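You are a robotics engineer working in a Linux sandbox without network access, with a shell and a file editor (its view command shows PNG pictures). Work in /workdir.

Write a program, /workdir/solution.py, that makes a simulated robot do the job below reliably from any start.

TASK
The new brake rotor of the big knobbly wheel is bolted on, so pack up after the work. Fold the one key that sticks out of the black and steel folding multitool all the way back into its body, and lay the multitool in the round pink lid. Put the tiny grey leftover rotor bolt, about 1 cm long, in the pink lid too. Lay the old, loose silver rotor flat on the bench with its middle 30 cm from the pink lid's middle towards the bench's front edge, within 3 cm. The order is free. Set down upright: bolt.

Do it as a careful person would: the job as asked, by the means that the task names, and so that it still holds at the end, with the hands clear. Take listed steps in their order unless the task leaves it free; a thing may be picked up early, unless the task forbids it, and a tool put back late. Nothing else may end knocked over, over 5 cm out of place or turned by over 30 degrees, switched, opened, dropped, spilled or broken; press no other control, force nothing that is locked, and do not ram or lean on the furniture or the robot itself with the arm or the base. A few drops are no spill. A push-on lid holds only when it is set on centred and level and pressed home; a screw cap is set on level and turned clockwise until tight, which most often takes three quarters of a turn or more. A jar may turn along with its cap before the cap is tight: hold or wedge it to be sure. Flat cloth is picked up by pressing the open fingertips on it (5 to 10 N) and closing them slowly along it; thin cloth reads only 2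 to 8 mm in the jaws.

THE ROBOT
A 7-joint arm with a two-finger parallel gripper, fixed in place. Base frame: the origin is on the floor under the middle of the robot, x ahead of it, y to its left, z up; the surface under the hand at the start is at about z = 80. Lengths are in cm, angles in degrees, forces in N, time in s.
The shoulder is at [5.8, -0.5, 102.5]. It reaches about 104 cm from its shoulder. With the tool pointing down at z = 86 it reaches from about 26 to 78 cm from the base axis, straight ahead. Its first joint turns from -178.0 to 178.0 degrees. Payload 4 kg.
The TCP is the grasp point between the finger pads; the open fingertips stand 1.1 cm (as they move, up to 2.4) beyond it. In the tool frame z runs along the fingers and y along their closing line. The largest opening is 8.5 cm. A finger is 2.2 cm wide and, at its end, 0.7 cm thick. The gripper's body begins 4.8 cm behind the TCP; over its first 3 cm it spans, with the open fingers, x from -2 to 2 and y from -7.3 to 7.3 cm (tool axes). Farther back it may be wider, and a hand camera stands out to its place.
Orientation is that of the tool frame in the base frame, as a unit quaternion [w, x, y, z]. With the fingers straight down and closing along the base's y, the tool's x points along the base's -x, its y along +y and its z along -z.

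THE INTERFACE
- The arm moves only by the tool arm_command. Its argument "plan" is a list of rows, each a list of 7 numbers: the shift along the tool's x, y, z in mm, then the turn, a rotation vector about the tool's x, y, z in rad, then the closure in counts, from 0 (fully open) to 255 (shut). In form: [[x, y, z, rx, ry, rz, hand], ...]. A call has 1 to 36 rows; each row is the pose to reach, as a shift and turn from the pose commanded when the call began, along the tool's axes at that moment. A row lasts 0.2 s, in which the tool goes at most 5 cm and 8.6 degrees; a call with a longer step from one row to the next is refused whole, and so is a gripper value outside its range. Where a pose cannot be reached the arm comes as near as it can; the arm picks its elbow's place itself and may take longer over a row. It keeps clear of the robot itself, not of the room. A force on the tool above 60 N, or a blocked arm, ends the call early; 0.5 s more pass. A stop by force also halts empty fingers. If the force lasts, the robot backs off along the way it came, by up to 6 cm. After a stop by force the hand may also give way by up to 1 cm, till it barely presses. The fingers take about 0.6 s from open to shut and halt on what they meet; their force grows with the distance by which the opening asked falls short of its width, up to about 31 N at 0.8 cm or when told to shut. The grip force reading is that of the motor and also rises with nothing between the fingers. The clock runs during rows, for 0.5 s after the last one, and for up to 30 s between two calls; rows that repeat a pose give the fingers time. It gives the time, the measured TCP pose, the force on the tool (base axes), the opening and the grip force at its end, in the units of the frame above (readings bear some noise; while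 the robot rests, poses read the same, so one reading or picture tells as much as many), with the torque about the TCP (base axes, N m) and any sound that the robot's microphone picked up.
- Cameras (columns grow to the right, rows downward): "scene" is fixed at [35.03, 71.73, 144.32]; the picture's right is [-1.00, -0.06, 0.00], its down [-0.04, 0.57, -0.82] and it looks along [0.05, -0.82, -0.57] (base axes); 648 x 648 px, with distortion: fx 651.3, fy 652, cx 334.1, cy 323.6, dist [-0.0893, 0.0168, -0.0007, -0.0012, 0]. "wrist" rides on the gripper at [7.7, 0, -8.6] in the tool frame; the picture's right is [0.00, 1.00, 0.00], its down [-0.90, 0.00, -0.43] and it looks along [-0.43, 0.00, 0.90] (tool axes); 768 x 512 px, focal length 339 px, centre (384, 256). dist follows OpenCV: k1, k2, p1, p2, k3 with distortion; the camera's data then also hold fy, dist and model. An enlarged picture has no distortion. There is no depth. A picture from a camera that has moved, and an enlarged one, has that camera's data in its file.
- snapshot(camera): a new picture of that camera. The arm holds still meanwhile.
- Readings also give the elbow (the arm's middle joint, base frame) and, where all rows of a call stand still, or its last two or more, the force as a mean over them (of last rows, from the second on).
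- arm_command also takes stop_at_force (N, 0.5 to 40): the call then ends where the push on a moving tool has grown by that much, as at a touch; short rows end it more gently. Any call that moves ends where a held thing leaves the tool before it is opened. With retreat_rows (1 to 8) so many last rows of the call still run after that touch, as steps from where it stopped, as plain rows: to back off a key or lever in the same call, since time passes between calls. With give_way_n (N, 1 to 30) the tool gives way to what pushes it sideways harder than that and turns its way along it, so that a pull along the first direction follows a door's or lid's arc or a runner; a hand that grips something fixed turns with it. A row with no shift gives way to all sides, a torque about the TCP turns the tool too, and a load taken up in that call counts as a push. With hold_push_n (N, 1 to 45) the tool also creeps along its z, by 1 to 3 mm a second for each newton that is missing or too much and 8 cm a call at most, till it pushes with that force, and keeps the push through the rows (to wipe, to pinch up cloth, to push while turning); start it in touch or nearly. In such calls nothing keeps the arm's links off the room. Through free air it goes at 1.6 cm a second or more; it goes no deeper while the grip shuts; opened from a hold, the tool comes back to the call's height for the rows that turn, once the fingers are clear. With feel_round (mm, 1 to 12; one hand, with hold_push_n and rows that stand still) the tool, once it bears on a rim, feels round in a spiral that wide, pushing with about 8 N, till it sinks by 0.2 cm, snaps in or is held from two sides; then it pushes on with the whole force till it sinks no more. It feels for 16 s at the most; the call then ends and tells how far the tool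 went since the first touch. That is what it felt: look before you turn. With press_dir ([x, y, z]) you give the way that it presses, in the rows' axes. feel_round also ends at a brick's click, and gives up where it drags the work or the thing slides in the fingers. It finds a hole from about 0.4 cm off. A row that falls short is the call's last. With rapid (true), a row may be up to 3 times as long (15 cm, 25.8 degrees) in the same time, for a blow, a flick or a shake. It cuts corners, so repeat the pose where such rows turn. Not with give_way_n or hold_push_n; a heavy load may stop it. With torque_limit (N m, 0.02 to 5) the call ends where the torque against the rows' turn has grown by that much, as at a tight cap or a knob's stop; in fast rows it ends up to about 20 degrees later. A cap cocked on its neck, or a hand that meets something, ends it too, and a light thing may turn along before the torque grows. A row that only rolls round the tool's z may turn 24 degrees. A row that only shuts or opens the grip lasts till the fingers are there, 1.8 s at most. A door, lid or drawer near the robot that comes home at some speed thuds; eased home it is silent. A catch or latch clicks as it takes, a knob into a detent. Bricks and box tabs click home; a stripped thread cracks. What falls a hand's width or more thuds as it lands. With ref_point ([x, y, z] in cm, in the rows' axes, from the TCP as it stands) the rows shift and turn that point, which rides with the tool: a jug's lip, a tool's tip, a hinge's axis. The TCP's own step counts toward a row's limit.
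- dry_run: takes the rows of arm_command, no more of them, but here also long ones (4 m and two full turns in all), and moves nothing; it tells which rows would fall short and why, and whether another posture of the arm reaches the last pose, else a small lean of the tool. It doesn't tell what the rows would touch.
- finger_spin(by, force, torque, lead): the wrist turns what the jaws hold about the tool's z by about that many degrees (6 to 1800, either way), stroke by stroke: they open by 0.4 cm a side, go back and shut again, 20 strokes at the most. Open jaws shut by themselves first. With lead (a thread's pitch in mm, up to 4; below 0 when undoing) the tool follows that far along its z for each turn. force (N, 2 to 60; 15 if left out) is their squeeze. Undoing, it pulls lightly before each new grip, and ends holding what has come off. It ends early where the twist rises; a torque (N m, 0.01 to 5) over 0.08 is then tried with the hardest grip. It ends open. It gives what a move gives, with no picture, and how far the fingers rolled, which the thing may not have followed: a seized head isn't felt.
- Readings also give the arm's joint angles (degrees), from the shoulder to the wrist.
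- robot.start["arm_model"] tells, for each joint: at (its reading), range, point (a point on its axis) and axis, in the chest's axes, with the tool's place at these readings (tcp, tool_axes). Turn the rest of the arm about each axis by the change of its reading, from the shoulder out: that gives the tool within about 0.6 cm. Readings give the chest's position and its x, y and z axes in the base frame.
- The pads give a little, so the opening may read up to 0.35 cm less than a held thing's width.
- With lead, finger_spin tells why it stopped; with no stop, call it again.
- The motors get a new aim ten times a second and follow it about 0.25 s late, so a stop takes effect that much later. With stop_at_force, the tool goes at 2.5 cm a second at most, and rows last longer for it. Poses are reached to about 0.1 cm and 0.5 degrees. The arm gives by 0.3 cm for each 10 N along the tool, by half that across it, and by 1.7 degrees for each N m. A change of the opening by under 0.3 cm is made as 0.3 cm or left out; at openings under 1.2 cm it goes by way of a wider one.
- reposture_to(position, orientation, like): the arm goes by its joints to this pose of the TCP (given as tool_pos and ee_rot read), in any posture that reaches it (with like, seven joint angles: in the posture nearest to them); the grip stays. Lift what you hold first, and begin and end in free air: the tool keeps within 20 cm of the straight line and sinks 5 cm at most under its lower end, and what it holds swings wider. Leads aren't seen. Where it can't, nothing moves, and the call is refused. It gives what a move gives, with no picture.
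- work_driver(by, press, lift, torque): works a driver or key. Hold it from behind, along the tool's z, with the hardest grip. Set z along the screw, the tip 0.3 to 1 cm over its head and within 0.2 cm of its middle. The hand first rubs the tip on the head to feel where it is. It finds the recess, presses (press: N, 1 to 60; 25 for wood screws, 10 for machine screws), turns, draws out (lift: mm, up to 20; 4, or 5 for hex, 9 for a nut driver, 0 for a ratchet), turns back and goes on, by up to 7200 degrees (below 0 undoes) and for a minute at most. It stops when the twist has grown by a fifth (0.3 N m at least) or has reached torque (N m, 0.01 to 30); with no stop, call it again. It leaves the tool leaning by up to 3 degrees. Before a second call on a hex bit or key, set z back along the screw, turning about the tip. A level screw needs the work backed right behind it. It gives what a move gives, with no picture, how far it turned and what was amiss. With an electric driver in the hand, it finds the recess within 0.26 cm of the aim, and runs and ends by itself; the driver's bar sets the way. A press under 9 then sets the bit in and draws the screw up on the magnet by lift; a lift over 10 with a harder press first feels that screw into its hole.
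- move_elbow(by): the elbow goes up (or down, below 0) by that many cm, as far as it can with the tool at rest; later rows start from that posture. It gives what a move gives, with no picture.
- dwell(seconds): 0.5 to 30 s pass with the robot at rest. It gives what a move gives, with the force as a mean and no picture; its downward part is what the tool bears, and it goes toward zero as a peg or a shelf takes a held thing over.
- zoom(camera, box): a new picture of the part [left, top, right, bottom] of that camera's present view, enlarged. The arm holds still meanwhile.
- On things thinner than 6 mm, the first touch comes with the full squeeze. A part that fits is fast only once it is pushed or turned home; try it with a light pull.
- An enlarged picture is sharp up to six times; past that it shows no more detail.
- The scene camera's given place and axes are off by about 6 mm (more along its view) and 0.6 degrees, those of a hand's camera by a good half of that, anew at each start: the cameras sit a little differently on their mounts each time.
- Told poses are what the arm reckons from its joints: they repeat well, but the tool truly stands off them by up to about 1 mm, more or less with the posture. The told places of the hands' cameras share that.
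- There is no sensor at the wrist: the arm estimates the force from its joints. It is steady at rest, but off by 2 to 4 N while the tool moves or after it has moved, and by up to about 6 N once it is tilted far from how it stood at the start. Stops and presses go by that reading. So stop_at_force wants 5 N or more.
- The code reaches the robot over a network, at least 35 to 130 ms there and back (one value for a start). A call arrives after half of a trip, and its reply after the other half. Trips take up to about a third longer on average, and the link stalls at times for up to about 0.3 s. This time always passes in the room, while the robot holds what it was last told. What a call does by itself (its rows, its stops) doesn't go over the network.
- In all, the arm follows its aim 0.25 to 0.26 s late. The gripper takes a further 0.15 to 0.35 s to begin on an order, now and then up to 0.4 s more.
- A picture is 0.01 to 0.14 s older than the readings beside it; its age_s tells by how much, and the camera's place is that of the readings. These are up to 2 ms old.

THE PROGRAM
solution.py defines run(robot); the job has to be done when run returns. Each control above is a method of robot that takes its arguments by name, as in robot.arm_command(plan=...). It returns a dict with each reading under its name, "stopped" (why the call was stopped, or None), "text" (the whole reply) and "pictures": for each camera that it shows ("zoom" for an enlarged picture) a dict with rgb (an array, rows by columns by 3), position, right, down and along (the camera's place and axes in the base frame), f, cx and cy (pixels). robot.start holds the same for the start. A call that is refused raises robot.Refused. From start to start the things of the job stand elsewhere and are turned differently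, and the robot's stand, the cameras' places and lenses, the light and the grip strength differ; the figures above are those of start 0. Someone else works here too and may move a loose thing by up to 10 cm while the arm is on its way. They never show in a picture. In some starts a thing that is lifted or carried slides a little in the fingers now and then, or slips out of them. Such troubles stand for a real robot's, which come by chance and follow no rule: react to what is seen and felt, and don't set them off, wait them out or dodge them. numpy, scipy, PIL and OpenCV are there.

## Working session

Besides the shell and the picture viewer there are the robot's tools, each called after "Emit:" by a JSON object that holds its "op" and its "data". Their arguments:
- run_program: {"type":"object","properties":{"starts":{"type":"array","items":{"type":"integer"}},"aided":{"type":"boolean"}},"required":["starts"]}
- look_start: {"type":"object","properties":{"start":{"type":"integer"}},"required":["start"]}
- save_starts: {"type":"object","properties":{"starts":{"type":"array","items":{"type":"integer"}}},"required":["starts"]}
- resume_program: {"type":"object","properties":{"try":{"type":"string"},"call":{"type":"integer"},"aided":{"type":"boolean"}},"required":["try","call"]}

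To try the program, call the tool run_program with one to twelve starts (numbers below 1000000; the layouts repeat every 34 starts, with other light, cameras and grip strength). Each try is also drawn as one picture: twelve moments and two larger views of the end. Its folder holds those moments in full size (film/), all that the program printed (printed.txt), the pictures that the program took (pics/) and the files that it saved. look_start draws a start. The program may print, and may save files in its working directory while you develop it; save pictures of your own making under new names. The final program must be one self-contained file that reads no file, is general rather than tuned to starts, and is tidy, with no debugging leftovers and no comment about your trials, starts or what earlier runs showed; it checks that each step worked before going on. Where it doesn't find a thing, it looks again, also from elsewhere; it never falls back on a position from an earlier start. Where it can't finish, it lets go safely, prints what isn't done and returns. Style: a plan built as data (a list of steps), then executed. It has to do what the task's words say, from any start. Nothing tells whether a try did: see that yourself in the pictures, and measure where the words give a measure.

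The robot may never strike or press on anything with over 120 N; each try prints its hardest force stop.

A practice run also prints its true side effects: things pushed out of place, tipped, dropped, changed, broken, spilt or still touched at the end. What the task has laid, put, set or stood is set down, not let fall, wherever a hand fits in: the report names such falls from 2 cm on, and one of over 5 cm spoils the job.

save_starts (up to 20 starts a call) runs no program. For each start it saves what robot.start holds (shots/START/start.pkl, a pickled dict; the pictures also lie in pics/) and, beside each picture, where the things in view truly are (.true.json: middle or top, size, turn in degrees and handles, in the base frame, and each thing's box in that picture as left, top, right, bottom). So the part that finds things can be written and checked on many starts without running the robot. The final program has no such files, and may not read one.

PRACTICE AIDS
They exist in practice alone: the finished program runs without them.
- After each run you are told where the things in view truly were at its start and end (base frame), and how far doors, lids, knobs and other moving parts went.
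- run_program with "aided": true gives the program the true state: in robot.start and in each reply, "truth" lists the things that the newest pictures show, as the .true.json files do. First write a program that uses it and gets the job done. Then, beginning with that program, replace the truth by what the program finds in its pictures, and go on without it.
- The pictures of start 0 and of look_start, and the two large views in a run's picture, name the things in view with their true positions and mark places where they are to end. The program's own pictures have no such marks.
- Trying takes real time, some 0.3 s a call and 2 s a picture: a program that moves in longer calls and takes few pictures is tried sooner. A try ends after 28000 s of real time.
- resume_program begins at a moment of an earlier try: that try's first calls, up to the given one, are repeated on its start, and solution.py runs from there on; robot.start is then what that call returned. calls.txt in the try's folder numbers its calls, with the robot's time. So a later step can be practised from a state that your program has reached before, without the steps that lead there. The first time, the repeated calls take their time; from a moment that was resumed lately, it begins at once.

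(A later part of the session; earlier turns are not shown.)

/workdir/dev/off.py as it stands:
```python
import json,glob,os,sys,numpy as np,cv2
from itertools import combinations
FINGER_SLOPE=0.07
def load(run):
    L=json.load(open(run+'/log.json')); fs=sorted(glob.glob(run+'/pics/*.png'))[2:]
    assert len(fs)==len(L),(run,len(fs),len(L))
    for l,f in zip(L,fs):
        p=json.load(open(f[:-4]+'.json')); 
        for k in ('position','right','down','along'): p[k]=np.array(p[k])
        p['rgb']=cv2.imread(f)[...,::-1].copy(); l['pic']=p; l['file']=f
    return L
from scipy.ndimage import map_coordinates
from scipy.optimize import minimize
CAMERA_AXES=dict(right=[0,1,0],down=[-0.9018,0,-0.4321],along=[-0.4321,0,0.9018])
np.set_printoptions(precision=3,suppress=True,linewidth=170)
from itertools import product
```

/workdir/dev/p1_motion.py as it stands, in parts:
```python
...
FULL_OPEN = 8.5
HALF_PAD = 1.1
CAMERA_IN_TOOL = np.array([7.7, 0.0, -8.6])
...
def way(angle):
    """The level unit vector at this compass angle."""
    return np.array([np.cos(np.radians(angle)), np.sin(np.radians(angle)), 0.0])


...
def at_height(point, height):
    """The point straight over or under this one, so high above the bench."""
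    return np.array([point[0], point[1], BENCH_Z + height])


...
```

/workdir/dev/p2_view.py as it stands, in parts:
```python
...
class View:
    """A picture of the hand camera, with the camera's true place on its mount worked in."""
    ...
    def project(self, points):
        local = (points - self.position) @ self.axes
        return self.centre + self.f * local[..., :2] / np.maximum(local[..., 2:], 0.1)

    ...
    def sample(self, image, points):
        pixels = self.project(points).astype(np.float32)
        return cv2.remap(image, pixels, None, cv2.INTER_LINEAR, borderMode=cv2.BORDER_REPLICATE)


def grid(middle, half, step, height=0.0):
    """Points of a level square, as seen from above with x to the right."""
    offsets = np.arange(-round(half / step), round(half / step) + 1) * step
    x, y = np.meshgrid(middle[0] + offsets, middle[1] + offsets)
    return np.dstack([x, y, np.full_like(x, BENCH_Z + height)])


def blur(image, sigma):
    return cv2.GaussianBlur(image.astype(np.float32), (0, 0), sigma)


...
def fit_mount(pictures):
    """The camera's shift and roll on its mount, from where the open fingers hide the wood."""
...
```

View /workdir/tmp/m.png

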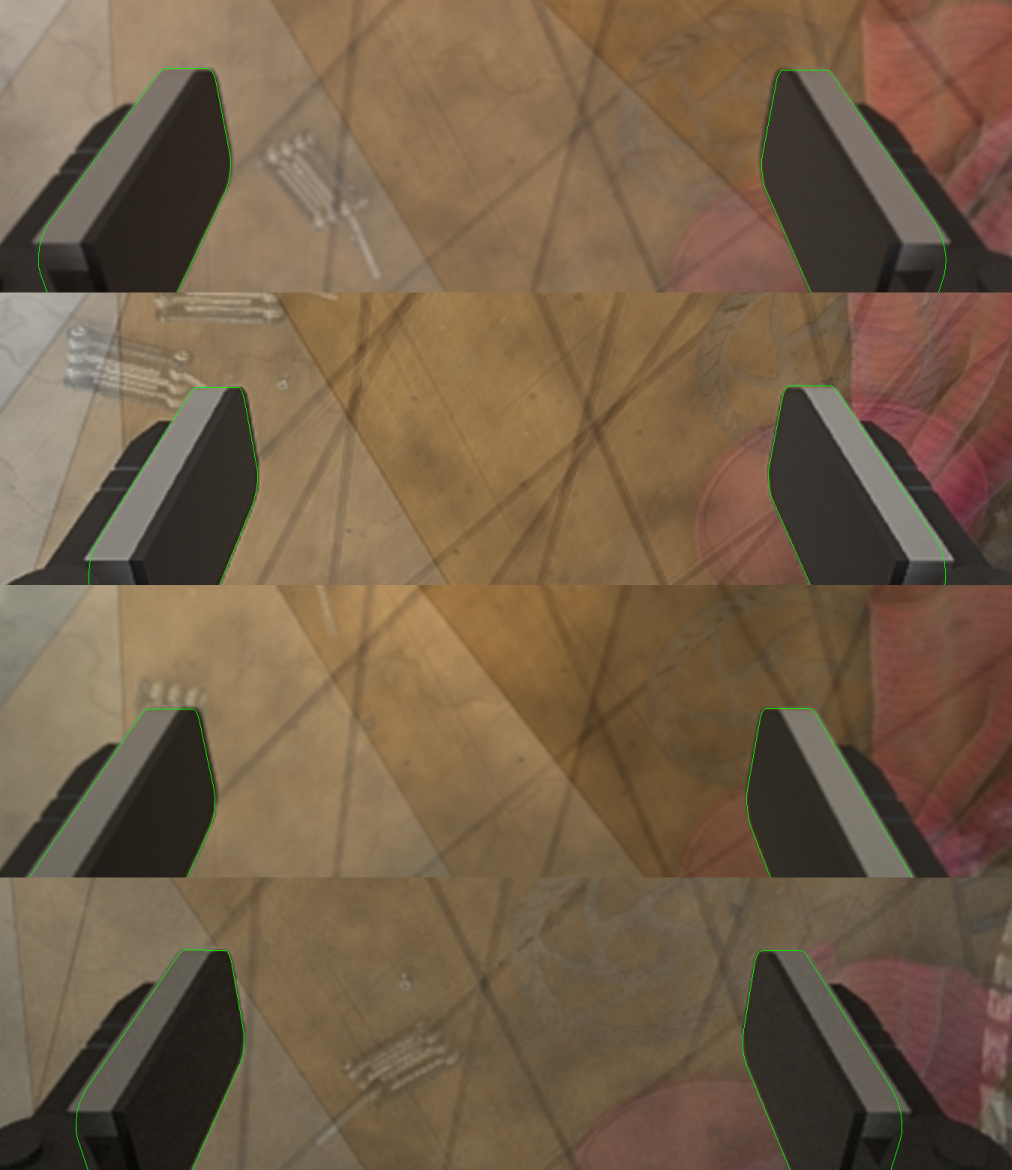

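```bash
cd /workdir; sed -i 's/RHO/PAD_CORNER/g' dev/p2_view.py; sed -i 's/^HALF_PAD = 1.1/HALF_PAD = 1.1\nPAD_CORNER = 0.4/' dev/p1_motion.py
cat > tmp/t3.py <<'E'
exec(open('dev/p1_motion.py').read()); exec(open('dev/off.py').read()); exec(open('dev/p2_view.py').read())
def greyness(rgb):
    r,g,b=np.moveaxis(blur(rgb,1.0)+5,2,0); t=np.log(r/np.minimum(g,b)); return np.clip(1-t/np.percentile(t[:280],70),0,1)
out=[]
for run in sorted(glob.glob('runs/012*')):
    L=load(run); mount,_=fit_mount([l['pic'] for l in L if l['tag'] in('survey','first')])
    l=[l for l in L if l['tag']=='mt'][0]; v=View(l['pic'],mount); T=l['truth']['folding multitool']; c=np.array(T['centre']); e1=way(T['yaw']); e2=way(T['yaw']+90)
    u,w=np.meshgrid(np.arange(-5,9,.025),np.arange(-3,3,.025)); P=at_height(c,0.9)+u[...,None]*e1-w[...,None]*e2
    a=v.sample(l['pic']['rgb'],P)[...,::-1].copy(); g=v.sample(greyness(l['pic']['rgb']),P); g=np.dstack([(g*255).astype(np.uint8)]*3)
    z=[l for l in L if l['tag']=='mtzoom'][0]; b=View(z['pic'],mount).sample(z['pic']['rgb'],P)[...,::-1].copy()
    for im in(a,g,b):
        for x in range(-4,9): 
            for y in range(-2,3): cv2.circle(im,(int((x+5)*40),int((y+3)*40)),1,(0,255,0),-1)
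    out.append(np.hstack([a,g,b]))
cv2.imwrite('tmp/m.png',np.vstack(out))
E
python3 tmp/t3.py
python3 - <<'E'
import json,glob,numpy as np,pickle
R={}
for s in range(34):
    T={}
    for f in glob.glob(f'/workdir/shots/{s}/**/*.true.json',recursive=True):
        d=json.load(open(f)); d=d if isinstance(d,list) else d.get('things',d)
        for t in d: T[t['name']]=t
    n=T['pink lid']['yaw']+90; st=pickle.load(open(f'/workdir/shots/{s}/start.pkl','rb')); sh=np.add(st["chest position"], st["arm_model"]["point"][1])
    for k in('pink lid','slotted brake rotor','folding multitool','spare bolt'):
        if k in T:
            p=np.array(T[k].get('centre',T[k].get('top')))-sh; R.setdefault(k,[]).append((np.hypot(p[0],p[1]),np.degrees(np.arctan2(p[1],p[0]))-n))
    p=np.array(st['tool_pos'])-sh; R.setdefault('hand',[]).append((np.hypot(p[0],p[1]),np.degrees(np.arctan2(p[1],p[0]))-n))
    p=np.array(T['pink lid']['top'])-sh-30*np.array([np.cos(np.radians(n)),np.sin(np.radians(n)),0]); R.setdefault('goal',[]).append((np.hypot(p[0],p[1]),np.degrees(np.arctan2(p[1],p[0]))-n))
for k,v in R.items(): print(k,np.min(v,0).round(),np.max(v,0).round())
E
```

```text
pink lid [ 70. -26.] [ 82. -13.]
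slotted brake rotor [57. 15.] [73. 28.]
folding multitool [ 28. -45.] [62. 18.]
hand [ 38. -66.] [49. 42.]
goal [ 42. -42.] [ 55. -21.]
spare bolt [ 37. -55.] [63. -4.]
```

View /workdir/tmp/m.png

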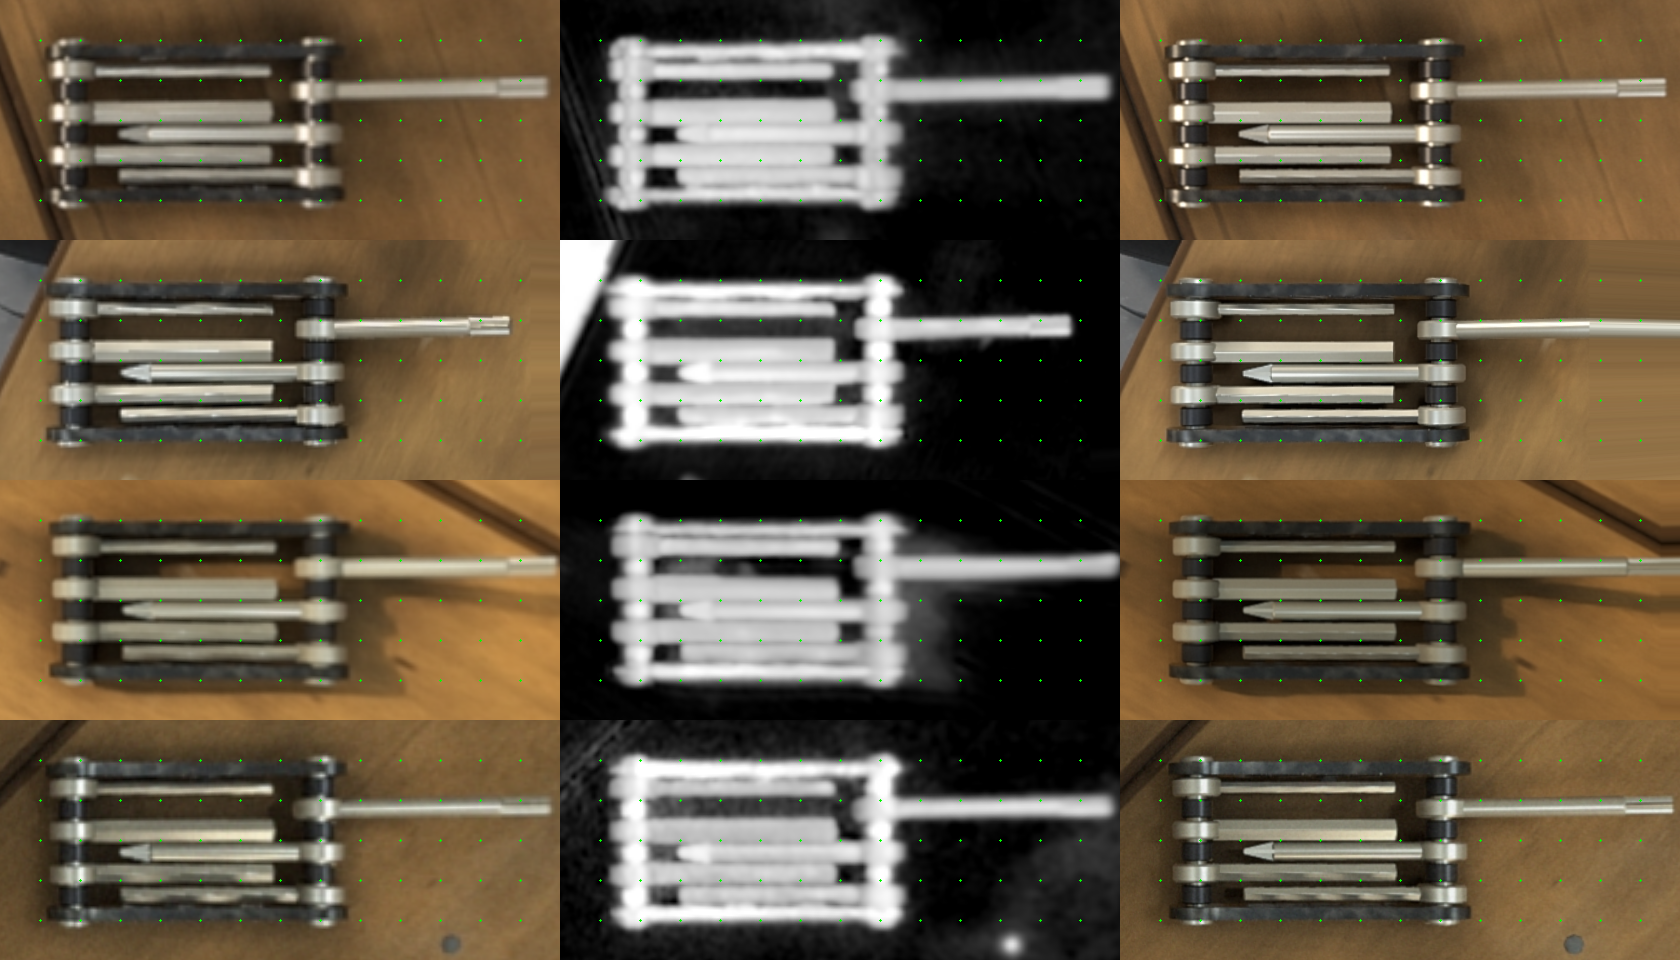

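```bash
cd /workdir; cat > tmp/t3.py <<'E'
exec(open('dev/p1_motion.py').read()); exec(open('dev/off.py').read()); exec(open('dev/p2_view.py').read())
def greyness(rgb,s=1.0):
    r,g,b=np.moveaxis(blur(rgb,s)+5,2,0); t=np.log(r/np.minimum(g,b)); return np.clip(1-t/np.percentile(t[:280],70),0,1)
def pinkness(rgb):
    r,g,b=np.moveaxis(blur(rgb,1.0)+5,2,0); return np.clip(np.log(r*b/g**2)/1.0,0,1)
G=lambda g:np.dstack([(g*255).astype(np.uint8)]*3)
out=[]
for run in sorted(glob.glob('runs/012*')):
    L=load(run); mount,_=fit_mount([l['pic'] for l in L if l['tag'] in('survey','first')]); row=[]
    l=[l for l in L if l['tag']=='boltzoom'][0]; v=View(l['pic'],mount); c=np.array(l['truth']['spare bolt']['centre']); u=v.project(c).astype(int)
    sl=np.s_[u[1]-120:u[1]+120,u[0]-120:u[0]+120]; row+=[l['pic']['rgb'][sl][...,::-1],G(greyness(l['pic']['rgb'],2))[sl]]
    l=[l for l in L if l['tag']=='rotor'][0]; v=View(l['pic'],mount); c=np.array(l['truth']['slotted brake rotor']['centre']); P=grid(c,12,.1,.18)[:240,:240]
    row+=[v.sample(l['pic']['rgb'],P)[...,::-1],G(v.sample(greyness(l['pic']['rgb']),P))]
    l=[l for l in L if l['tag']=='lid'][0]; v=View(l['pic'],mount); c=np.array(l['truth']['pink lid']['top']); P=grid(c,12,.1,1.2)[:240,:240]
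    row+=[v.sample(l['pic']['rgb'],P)[...,::-1],G(v.sample(pinkness(l['pic']['rgb']),P))]
    out.append(np.hstack(row))
cv2.imwrite('tmp/m.png',np.vstack(out))
E
python3 tmp/t3.py; cat dev/e4.py; sed -n 1,200p dev/base.py | grep -n "def touch" -A22
```

```text
def run(robot):
    a=Arm(robot); T=truth(robot.start); sc=robot.start['pictures']['scene']
    b=np.array(T['spare bolt']['centre']); lid=np.array(T['pink lid']['top']); ro=np.array(T['slotted brake rotor']['centre'])
    m=np.array(T['folding multitool']['centre']); yaw=T['folding multitool']['yaw']; piv=np.array(T['star key']['pivot'])
    e1=hv(yaw); H=yaw+180; e2=np.cross(UP,e1)
    k=lambda th: -np.cos(np.radians(th))*e1+np.sin(np.radians(th))*UP
    a.hand=cnt(2.0)
    for th0,L0,rot in ((152,25,50),(103,25,50)):
        R0=frame(H,L0); p=piv+3.9*k(th0)-R0[:,2]*(2.4-1.0)
        a.go(p-3*R0[:,2],R0); a.go(p,step=1.5); a.grip(255); st(a,'grip')
        poses=[]
        for ang in np.linspace(5,rot,10):
            Q=Rot.from_rotvec(-e2*np.radians(ang)).as_matrix(); poses.append((piv+[0,0,0.2]+Q@(p-piv),Q@R0))
        a.path(poses); st(a,'rot')
        a.grip(cnt(2.0)); a.go(a.p+[0,0,3]); st(a,'up')
    zoomat(robot,'scene',sc,m+[0,0,2],54)
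    R=frame(H,0); a.go(piv+4.8*k(56)+[0,0,4.5],R); a.grip(255)
    for th in (56,45,35,25,15,8):
        a.go(piv+4.8*k(th)+[0,0,2.4+0.2]+e1*0.7*(1-th/56)-e2*0.2*(1-th/56),step=0.4); st(a,'push%d'%th)
    a.go(a.p+[0,0,-1.2],step=0.05,stop_at_force=8); st(a,'home')
    zoomat(robot,'scene',sc,m+[0,0,2],54)
    a.go(a.p+[0,0,4]); st(a,'up')
    w=robot.snapshot(camera='wrist')['pictures']['wrist']; zoomat(robot,'wrist',w,m,100)
    zoomat(robot,'scene',sc,m+[0,0,2],54)
    # to lid
    R=frame(H,25); a.hand=cnt(5.5); g=m.copy(); g[2]=80.75; tcp=g-R[:,2]*(2.25-0.25)-R[:,0]*(-0.2)
    low=tcp+R[:,2]*2.25+R[:,0]*1.1; tcp[2]+=80.15-low[2]
    a.go(tcp+[0,0,4],R); a.go(tcp,step=1); a.grip(cnt(2.6)); st(a,'grip')
    robot.snapshot(camera='wrist')
    a.go(tcp+[0,0,3],step=1); st(a,'lift')
    goal=lid+[-1,2.5,0]; d=goal-[m[0],m[1],80]
    a.go(tcp+d+[0,0,3]); st(a,'over'); a.show(); robot.snapshot(camera='wrist')
    a.go(tcp+d+[0,0,0.4]); a.go(tcp+d+[0,0,-0.6],step=0.05,stop_at_force=5); st(a,'down')
    a.grip(cnt(5.0)); a.go(a.p+[0,0,6]); st(a,'up'); robot.snapshot(camera='wrist')
    # rotor
    B=('slotted brake rotor',)
    a.go([50,40,95],frame(20)); a.hand=cnt(7.6)
    rad=np.degrees(np.arctan2(ro[1],ro[0]-5.8)); H=rad-90
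    c=ro-hv(rad)*4.65
    a.go([c[0],c[1],90],frame(H)); st(a,'above',B); a.show()
    a.go([c[0],c[1],80+ext(7.6)+0.5]); a.go([c[0],c[1],80+ext(7.6)-0.5],step=0.05,stop_at_force=5); st(a,'touch',B)
    a.take(robot.arm_command(plan=[[0,0,-1.0,0,0,0,cnt(7.2)],[0,0,-1.5,0,0,0,cnt(6.7)],[0,0,-1.5,0,0,0,cnt(5.5)],[0,0,-1.5,0,0,0,cnt(5.5)]])); a.hand=cnt(5.5); st(a,'grip',B)
    w=robot.snapshot(camera='wrist')['pictures']['wrist']; zoomat(robot,'wrist',w,[c[0],c[1],80],180)
    a.go(a.p+[0,0,2],step=0.5); st(a,'lift',B)
    zoomat(robot,'scene',sc,ro,70)
    goal=lid-30*hv(45); goal[2]=80.1
    a.go(a.p+goal-ro,step=3); st(a,'carry',B)
    robot.snapshot(camera='wrist')
    a.go(a.p+[0,0,-2.5],step=0.1,stop_at_force=5); st(a,'down',B)
    a.grip(cnt(7.3)); st(a,'open',B); a.go(a.p+[0,0,10]); st(a,'up',B)
```

View /workdir/tmp/m.png

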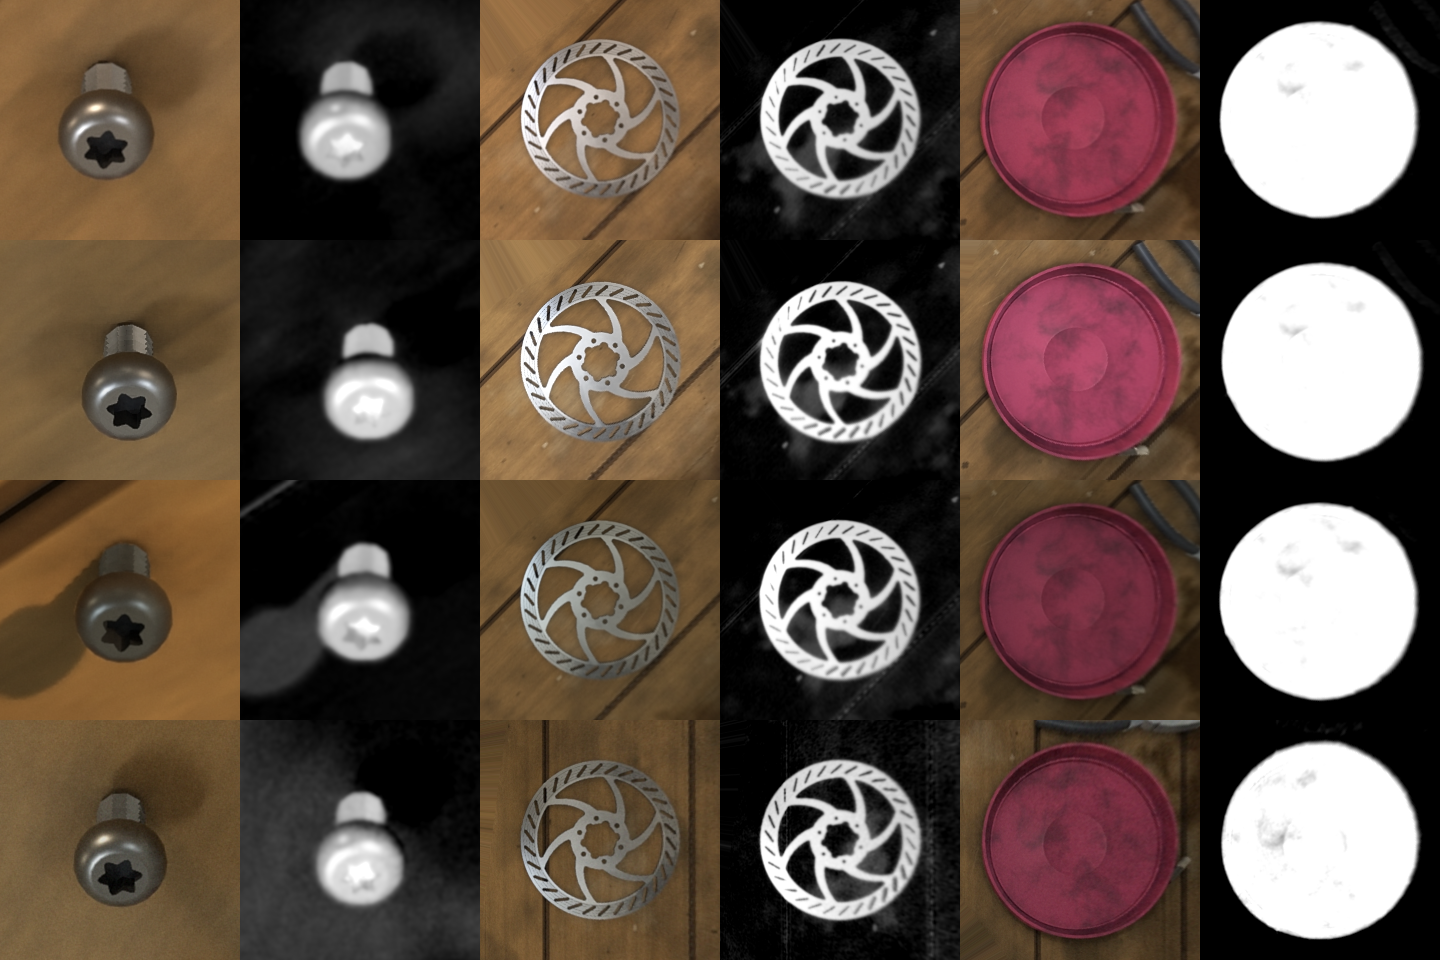

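```bash
cd /workdir; cat dev/e9.py; echo ------; cat dev/e3.py | head -40; echo -----; cat runs/011_start16/printed.txt | cut -c1-200 | head -50
```

```text
def run(robot):
    a=Arm(robot); T=truth(robot.start); sc=robot.start['pictures']['scene']
    B=('slotted brake rotor',)
    lid=np.array(T['pink lid']['top']); goal=lid-30*hv(45); ro0=np.array(T[B[0]]['centre'])
    goal=ro0+(goal-ro0)*0.6
    a.go([35,50,95],frame(10))
    def rot():
        return np.array(truth(a.last)[B[0]]['centre'])
    def tcp(corner,R,w):
        s=1 if R[2,0]<0 else -1
        return corner-R[:,2]*ext(w)-R[:,0]*1.1*s
    robot.snapshot(camera='scene'); a.go(a.p)
    for i,(H,L,w1) in enumerate(((50,20,5.5),(50,12,5.5),(50,30,5.5),(50,20,5.95))):
        to=(goal,ro0)[i%2]; R=frame(H,L); ro=rot(); c=ro+R[:,1]*4.8; c[2]=80; w0=7.4
        p=tcp(c,R,w0); a.hand=cnt(w0); a.go(p+[0,0,3],R); a.grip(cnt(w0)); a.go(p+[0,0,0.4],step=1)
        a.go(p+[0,0,-0.5],step=0.05,stop_at_force=6); st(a,f'L{L} touch {a.p[2]-p[2]:.2f}',B)
        a.go(a.p+[0,0,0.2]); 
        a.grip(cnt(6.6)); st(a,'  pre',B); a.grip(cnt(w1)); st(a,'  grip',B)
        w=robot.snapshot(camera='wrist')
        a.go(a.p+[0,0,1.5],step=0.3); st(a,'  lift',B)
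        zoomat(robot,'scene',sc,ro,60)
        d=to-ro; d[2]=0
        a.go(a.p+d,step=2); st(a,'  carry',B)
        a.go(a.p+[0,0,-2],step=0.1,stop_at_force=6); st(a,'  down',B)
        a.grip(cnt(w0)); a.go(a.p+[0,0,3]); st(a,'  up',B)
    for i,(H,L,push) in enumerate(((50,20,0),(50,20,5),(-60,-20,0),(-60,-20,5))):
        to=(goal,ro0)[i%2]; R=frame(H,L); ro=rot(); c=ro+hv(H)*(-0.5 if L>0 else 0.5); c[2]=80; w0=0
        p=tcp(c,R,w0); a.hand=cnt(w0); a.go(p+[0,0,3],R); a.grip(cnt(w0)); a.go(p+[0,0,0.4],step=1)
        a.go(p+[0,0,-0.5],step=0.05,stop_at_force=6)
        p0=a.p.copy(); d=to-ro; d[2]=0
        s=f'H{H} L{L} push{push} z0={p0[2]-p[2]:.2f}:'; R=a.R.copy(); o0=a.p-rot()
        for k,f in enumerate((0.125,0.125,0.25,0.25,0.25)):
            a.go(a.p+d*f,R,step=1.0,**(dict(hold_push_n=push,press_dir=list(R.T@-UP)) if push else {}))
            off=a.p-rot()-o0
            s+=f" [{off@unit(d):.1f},{np.cross(unit(d),off)[2]:.1f} z{a.p[2]-p0[2]:.2f} Fz{a.last['wrist_force'][2]:.1f}]"
        print(s); a.go(a.p+[0,0,3],step=1)
------
def run(robot):
    a=Arm(robot); T=truth(robot.start); sc=robot.start['pictures']['scene']
    b=np.array(T['spare bolt']['centre']); lid=np.array(T['pink lid']['top']); ro=np.array(T['slotted brake rotor']['centre'])
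    B=('spare bolt',)
    # touch heights
    spot=np.array([45,30,80.])
    for w in (0,2.5,6.3,8.5):
        a.hand=cnt(w); a.go(spot+[0,0,ext(w)+3],frame(20)); a.grip(cnt(w)); a.go(spot+[0,0,ext(w)+0.5])
        a.go(spot+[0,0,ext(w)-0.8],step=0.05,stop_at_force=5); st(a,'touch %.1f ext %.2f'%(w,ext(w)),()); r=a.take(robot.dwell(seconds=0.5)); st(a,'  dwell',())
        if w==0: print(a.last['text'])
        a.go(a.p+[0,0,3])
    H=20; L=25; R=frame(H,L)
    tip=b.copy(); tip[2]=80.95
    tcp=tip-R[:,2]*(2.4-0.45)-R[:,0]*0.25
    a.hand=cnt(2.4)
    a.go(tcp+[0,0,6],R); robot.snapshot(camera='wrist'); a.go(tcp+[0,0,1.5]); a.go(tcp,step=0.5); st(a,'at',B)
    w=robot.snapshot(camera='wrist')['pictures']['wrist']; zoomat(robot,'wrist',w,b,60)
    a.take(robot.arm_command(plan=[[0,0,0,0,0,0,int(c)] for c in np.linspace(cnt(2.2),255,8)]+[[0,0,0,0,0,0,255]])); a.hand=255; st(a,'grip',B)
    zoomat(robot,'wrist',w,b,60); zoomat(robot,'scene',sc,b,54)
    a.go(a.p+[0,0,3],step=1); st(a,'lift',B)
    goal=lid+[0,0,0]; goal[:2]+=[-2,-4]; d=goal-[b[0],b[1],80]
    a.go(tcp+d+[0,0,3],R); st(a,'over',B); a.show()
    robot.snapshot(camera='wrist')
    a.go(tcp+d+[0,0,0.4],step=1); st(a,'near',B)
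    a.go(tcp+d+[0,0,-0.5],step=0.03,stop_at_force=5); st(a,'touch',B)
    a.take(robot.dwell(seconds=0.5)); st(a,'dwell',B)
    a.go(a.p+[0,0,0.1],step=0.05); st(a,'ease',B)
    a.take(robot.arm_command(plan=[[0,0,0,0,0,0,int(c)] for c in np.linspace(230,cnt(2.4),8)])); a.hand=cnt(2.4); st(a,'open',B)
    w=robot.snapshot(camera='wrist')['pictures']['wrist']; zoomat(robot,'wrist',w,goal,60)
    a.go(a.p+[0,0,5],step=1); st(a,'up',B)
    # rotor
    B=('slotted brake rotor',)
    a.go([50,40,95],frame(20)); a.hand=cnt(7.6)
    rad=np.degrees(np.arctan2(ro[1],ro[0]-5.8)); H=rad-90
    c=ro-hv(rad)*4.65
    a.go([c[0],c[1],90],frame(H)); st(a,'above',B); a.show()
    robot.snapshot(camera='wrist')
    a.go([c[0],c[1],80+ext(7.6)+0.5]); a.go([c[0],c[1],80+ext(7.6)-0.5],step=0.05,stop_at_force=5); st(a,'touch',B)
    robot.snapshot(camera='wrist')
    a.go(a.p+[0,0,0.1+ext(6.6)-ext(7.6)]); a.grip(cnt(6.7)); st(a,'pre',B)
-----
L20 touch -0.09 p [28.46, 63.6, 81.69] F [-1.5, -0.5, 6.2] op 7.49 gf 1.1  | ([31.8, 60.1, 80.1], -45.0, 0) 
  pre p [28.46, 63.68, 81.89] F [0.8, 0.4, 6.6] op 6.66 gf 1.7  | ([31.8, 60.1, 80.1], -45.0, 0) 
  grip p [28.39, 63.72, 82.03] F [-1.4, -1.5, 8.7] op 6.27 gf 22.7  | ([31.7, 60.2, 80.1], -45.0, 0) 
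  lift p [28.41, 63.56, 82.32] F [0.8, 0.9, 1.4] op 5.31 gf 1.6 stopped in row 4: the held thing left th | ([32.2, 59.9, 80.1], -45.0, 0) 
  carry p [40.86, 35.49, 82.41] F [-1.4, -1.8, 1.0] op 5.57 gf 0.0  | ([32.8, 58.7, 80.1], -42.0, 0) 
  down p [40.9, 35.48, 82.21] F [-0.2, -1.5, 0.8] op 5.57 gf 0.2 stopped in row 6: the force on the tool  | ([32.8, 58.7, 80.1], -42.0, 0) 
  up p [40.92, 35.5, 85.23] F [-0.2, -0.5, 1.2] op 7.49 gf 0.1  | ([32.8, 58.7, 80.1], -42.0, 0) 
L12 touch -0.12 p [29.64, 62.34, 81.57] F [0.5, -0.7, 3.1] op 7.49 gf 0.8 stopped in row 17: the force on the tool | ([32.8, 58.7, 80.1], -42.0, 0) 
  pre p [29.65, 62.35, 81.82] F [2.5, -1.1, 2.7] op 6.69 gf 0.7  | ([32.8, 58.7, 80.1], -42.0, 0) 
  grip p [29.63, 62.32, 81.93] F [0.8, 0.0, 4.7] op 6.34 gf 23.4  | ([32.8, 58.6, 80.1], -42.0, 0) 
  lift p [29.72, 62.28, 83.28] F [-0.7, -0.3, -1.5] op 6.34 gf 23.1  | ([32.9, 58.6, 81.4], -42.0, 0) 
  carry p [28.72, 63.7, 83.15] F [1.1, -1.2, -1.2] op 6.34 gf 23.3  | ([31.9, 60.0, 81.3], -42.0, 0) 
  down p [28.7, 63.79, 81.92] F [-0.6, -0.8, 0.6] op 6.34 gf 23.7 stopped in row 18: the force on the tool | ([31.9, 60.1, 80.1], -42.0, 0) 
  up p [28.7, 63.71, 84.98] F [0.5, -0.1, 1.1] op 7.39 gf 0.1  | ([31.9, 60.0, 80.1], -42.0, 0) 
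L30 touch -0.11 p [28.36, 63.34, 81.73] F [-1.7, -2.9, 6.7] op 7.49 gf 1.3  | ([31.9, 60.0, 80.1], -42.0, 0) 
  pre p [28.31, 63.37, 81.95] F [-2.4, -1.1, 5.7] op 6.69 gf 0.5  | ([31.8, 60.1, 80.1], -42.0, 0) 
  grip p [28.33, 63.34, 82.05] F [-1.2, -2.5, 8.0] op 6.34 gf 22.3  | ([31.9, 60.0, 80.1], -42.0, 0) 
  lift p [28.41, 63.29, 83.05] F [-1.5, 0.1, -0.9] op 6.34 gf 23.0  | ([32.0, 60.0, 81.1], -42.0, 0) 
  carry p [40.67, 35.27, 83.24] F [-1.1, -0.7, -0.3] op 6.34 gf 22.7  | ([44.2, 31.9, 81.3], -43.0, 0) 
  down p [40.68, 35.24, 82.12] F [0.1, 0.3, 2.3] op 6.34 gf 23.0 stopped in row 13: the force on the tool | ([44.3, 31.9, 80.1], -42.0, 0) 
  up p [40.68, 35.28, 85.08] F [-2.1, 0.6, 1.0] op 7.42 gf 0.0  | ([44.3, 31.9, 80.1], -42.0, 0) 
L20 touch -0.06 p [41.0, 35.35, 81.72] F [0.2, -1.8, 2.5] op 7.42 gf 0.3 stopped in row 14: the force on the tool | ([44.3, 31.9, 80.1], -42.0, 0) 
  pre p [40.98, 35.37, 81.96] F [0.1, -1.4, 0.8] op 6.66 gf 0.6  | ([44.3, 31.9, 80.1], -42.0, 0) 
  grip p [40.98, 35.43, 82.05] F [-1.2, -0.8, 1.8] op 6.34 gf 17.7  | ([44.4, 31.9, 80.1], -42.0, 0) 
  lift p [41.05, 35.38, 83.47] F [-0.9, 1.1, -1.4] op 6.34 gf 17.3  | ([44.4, 31.8, 81.5], -42.0, 0) 
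  carry p [28.6, 63.6, 83.27] F [2.1, -1.3, -0.6] op 6.34 gf 18.1  | ([32.0, 60.1, 81.4], -42.0, 0) 
  down p [28.57, 63.64, 82.01] F [1.4, -0.6, 1.8] op 6.34 gf 17.5 stopped in row 19: the force on the tool | ([32.0, 60.1, 80.1], -42.0, 0) 
  up p [28.59, 63.57, 85.01] F [-1.8, 1.0, -0.5] op 7.42 gf 0.1  | ([31.9, 60.1, 80.1], -42.0, 0) 
H50 L20 push0 z0=-0.07: [1.5,-0.0 z0.17 Fz4.1] [2.5,-0.0 z0.19 Fz1.3] [4.8,-0.0 z0.17 Fz5.4] [5.3,0.0 z0.13 Fz3.8] [5.6,0.0 z0.13 Fz5.5]
H50 L20 push5 z0=-0.04: [1.6,-0.4 z-0.02 Fz5.7] [1.7,-0.4 z-0.02 Fz5.4] [2.4,-0.3 z0.18 Fz3.8] [2.6,-0.4 z0.14 Fz5.3] [2.7,-0.4 z0.14 Fz5.5]
H-60 L-20 push0 z0=-0.07: [1.7,-0.1 z0.18 Fz5.6] [2.0,-0.2 z0.18 Fz0.5] [2.7,-0.2 z0.19 Fz4.1] [3.0,-0.2 z0.17 Fz5.9] [3.3,-0.3 z0.21 Fz3.9]
H-60 L-20 push5 z0=-0.05: [1.9,-0.2 z0.02 Fz4.7] [2.2,-0.2 z0.11 Fz6.7] [3.3,-0.1 z0.17 Fz1.9] [3.5,-0.2 z0.14 Fz4.7] [3.7,-0.2 z0.14 Fz6.9]
```

```bash
cd /workdir; python3 - <<'E'
import cv2,numpy as np,glob
R=[]
for s in range(34):
    f=glob.glob(f'shots/{s}/**/*wrist.png',recursive=True)[0]; im=cv2.GaussianBlur(cv2.imread(f)[:280,:,::-1].astype(np.float32),(0,0),1)+5
    r,g,b=np.moveaxis(im,2,0); t=np.log(r/np.minimum(g,b)); p=np.log(r*b/g**2); w=(t>.45)&(p<.3)
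    grey=(t<.4)&(g>90)
    R.append((s,np.median(t[w]),np.percentile(t[w],5),np.median(p[w]),np.percentile(p[w],99),np.median(t[grey]) if grey.sum()>3000 else np.nan,np.median(p[p>.5]) if (p>.5).sum()>1000 else np.nan,np.median(g[w])))
R=np.array(R); np.set_printoptions(precision=2,suppress=True); print(np.nanmin(R,0),np.nanmax(R,0),np.nanmean(R,0),sep='\n')
E
```

```text
[ 0.    0.49  0.46 -0.24 -0.17 -0.11   nan 81.16]
[ 33.     0.93   0.77  -0.15  -0.03   0.19    nan 127.26]
[ 16.5    0.7    0.6   -0.19  -0.09   0.05    nan 103.54]<stdin>:8: RuntimeWarning: All-NaN slice encountered
<stdin>:8: RuntimeWarning: Mean of empty slice
```

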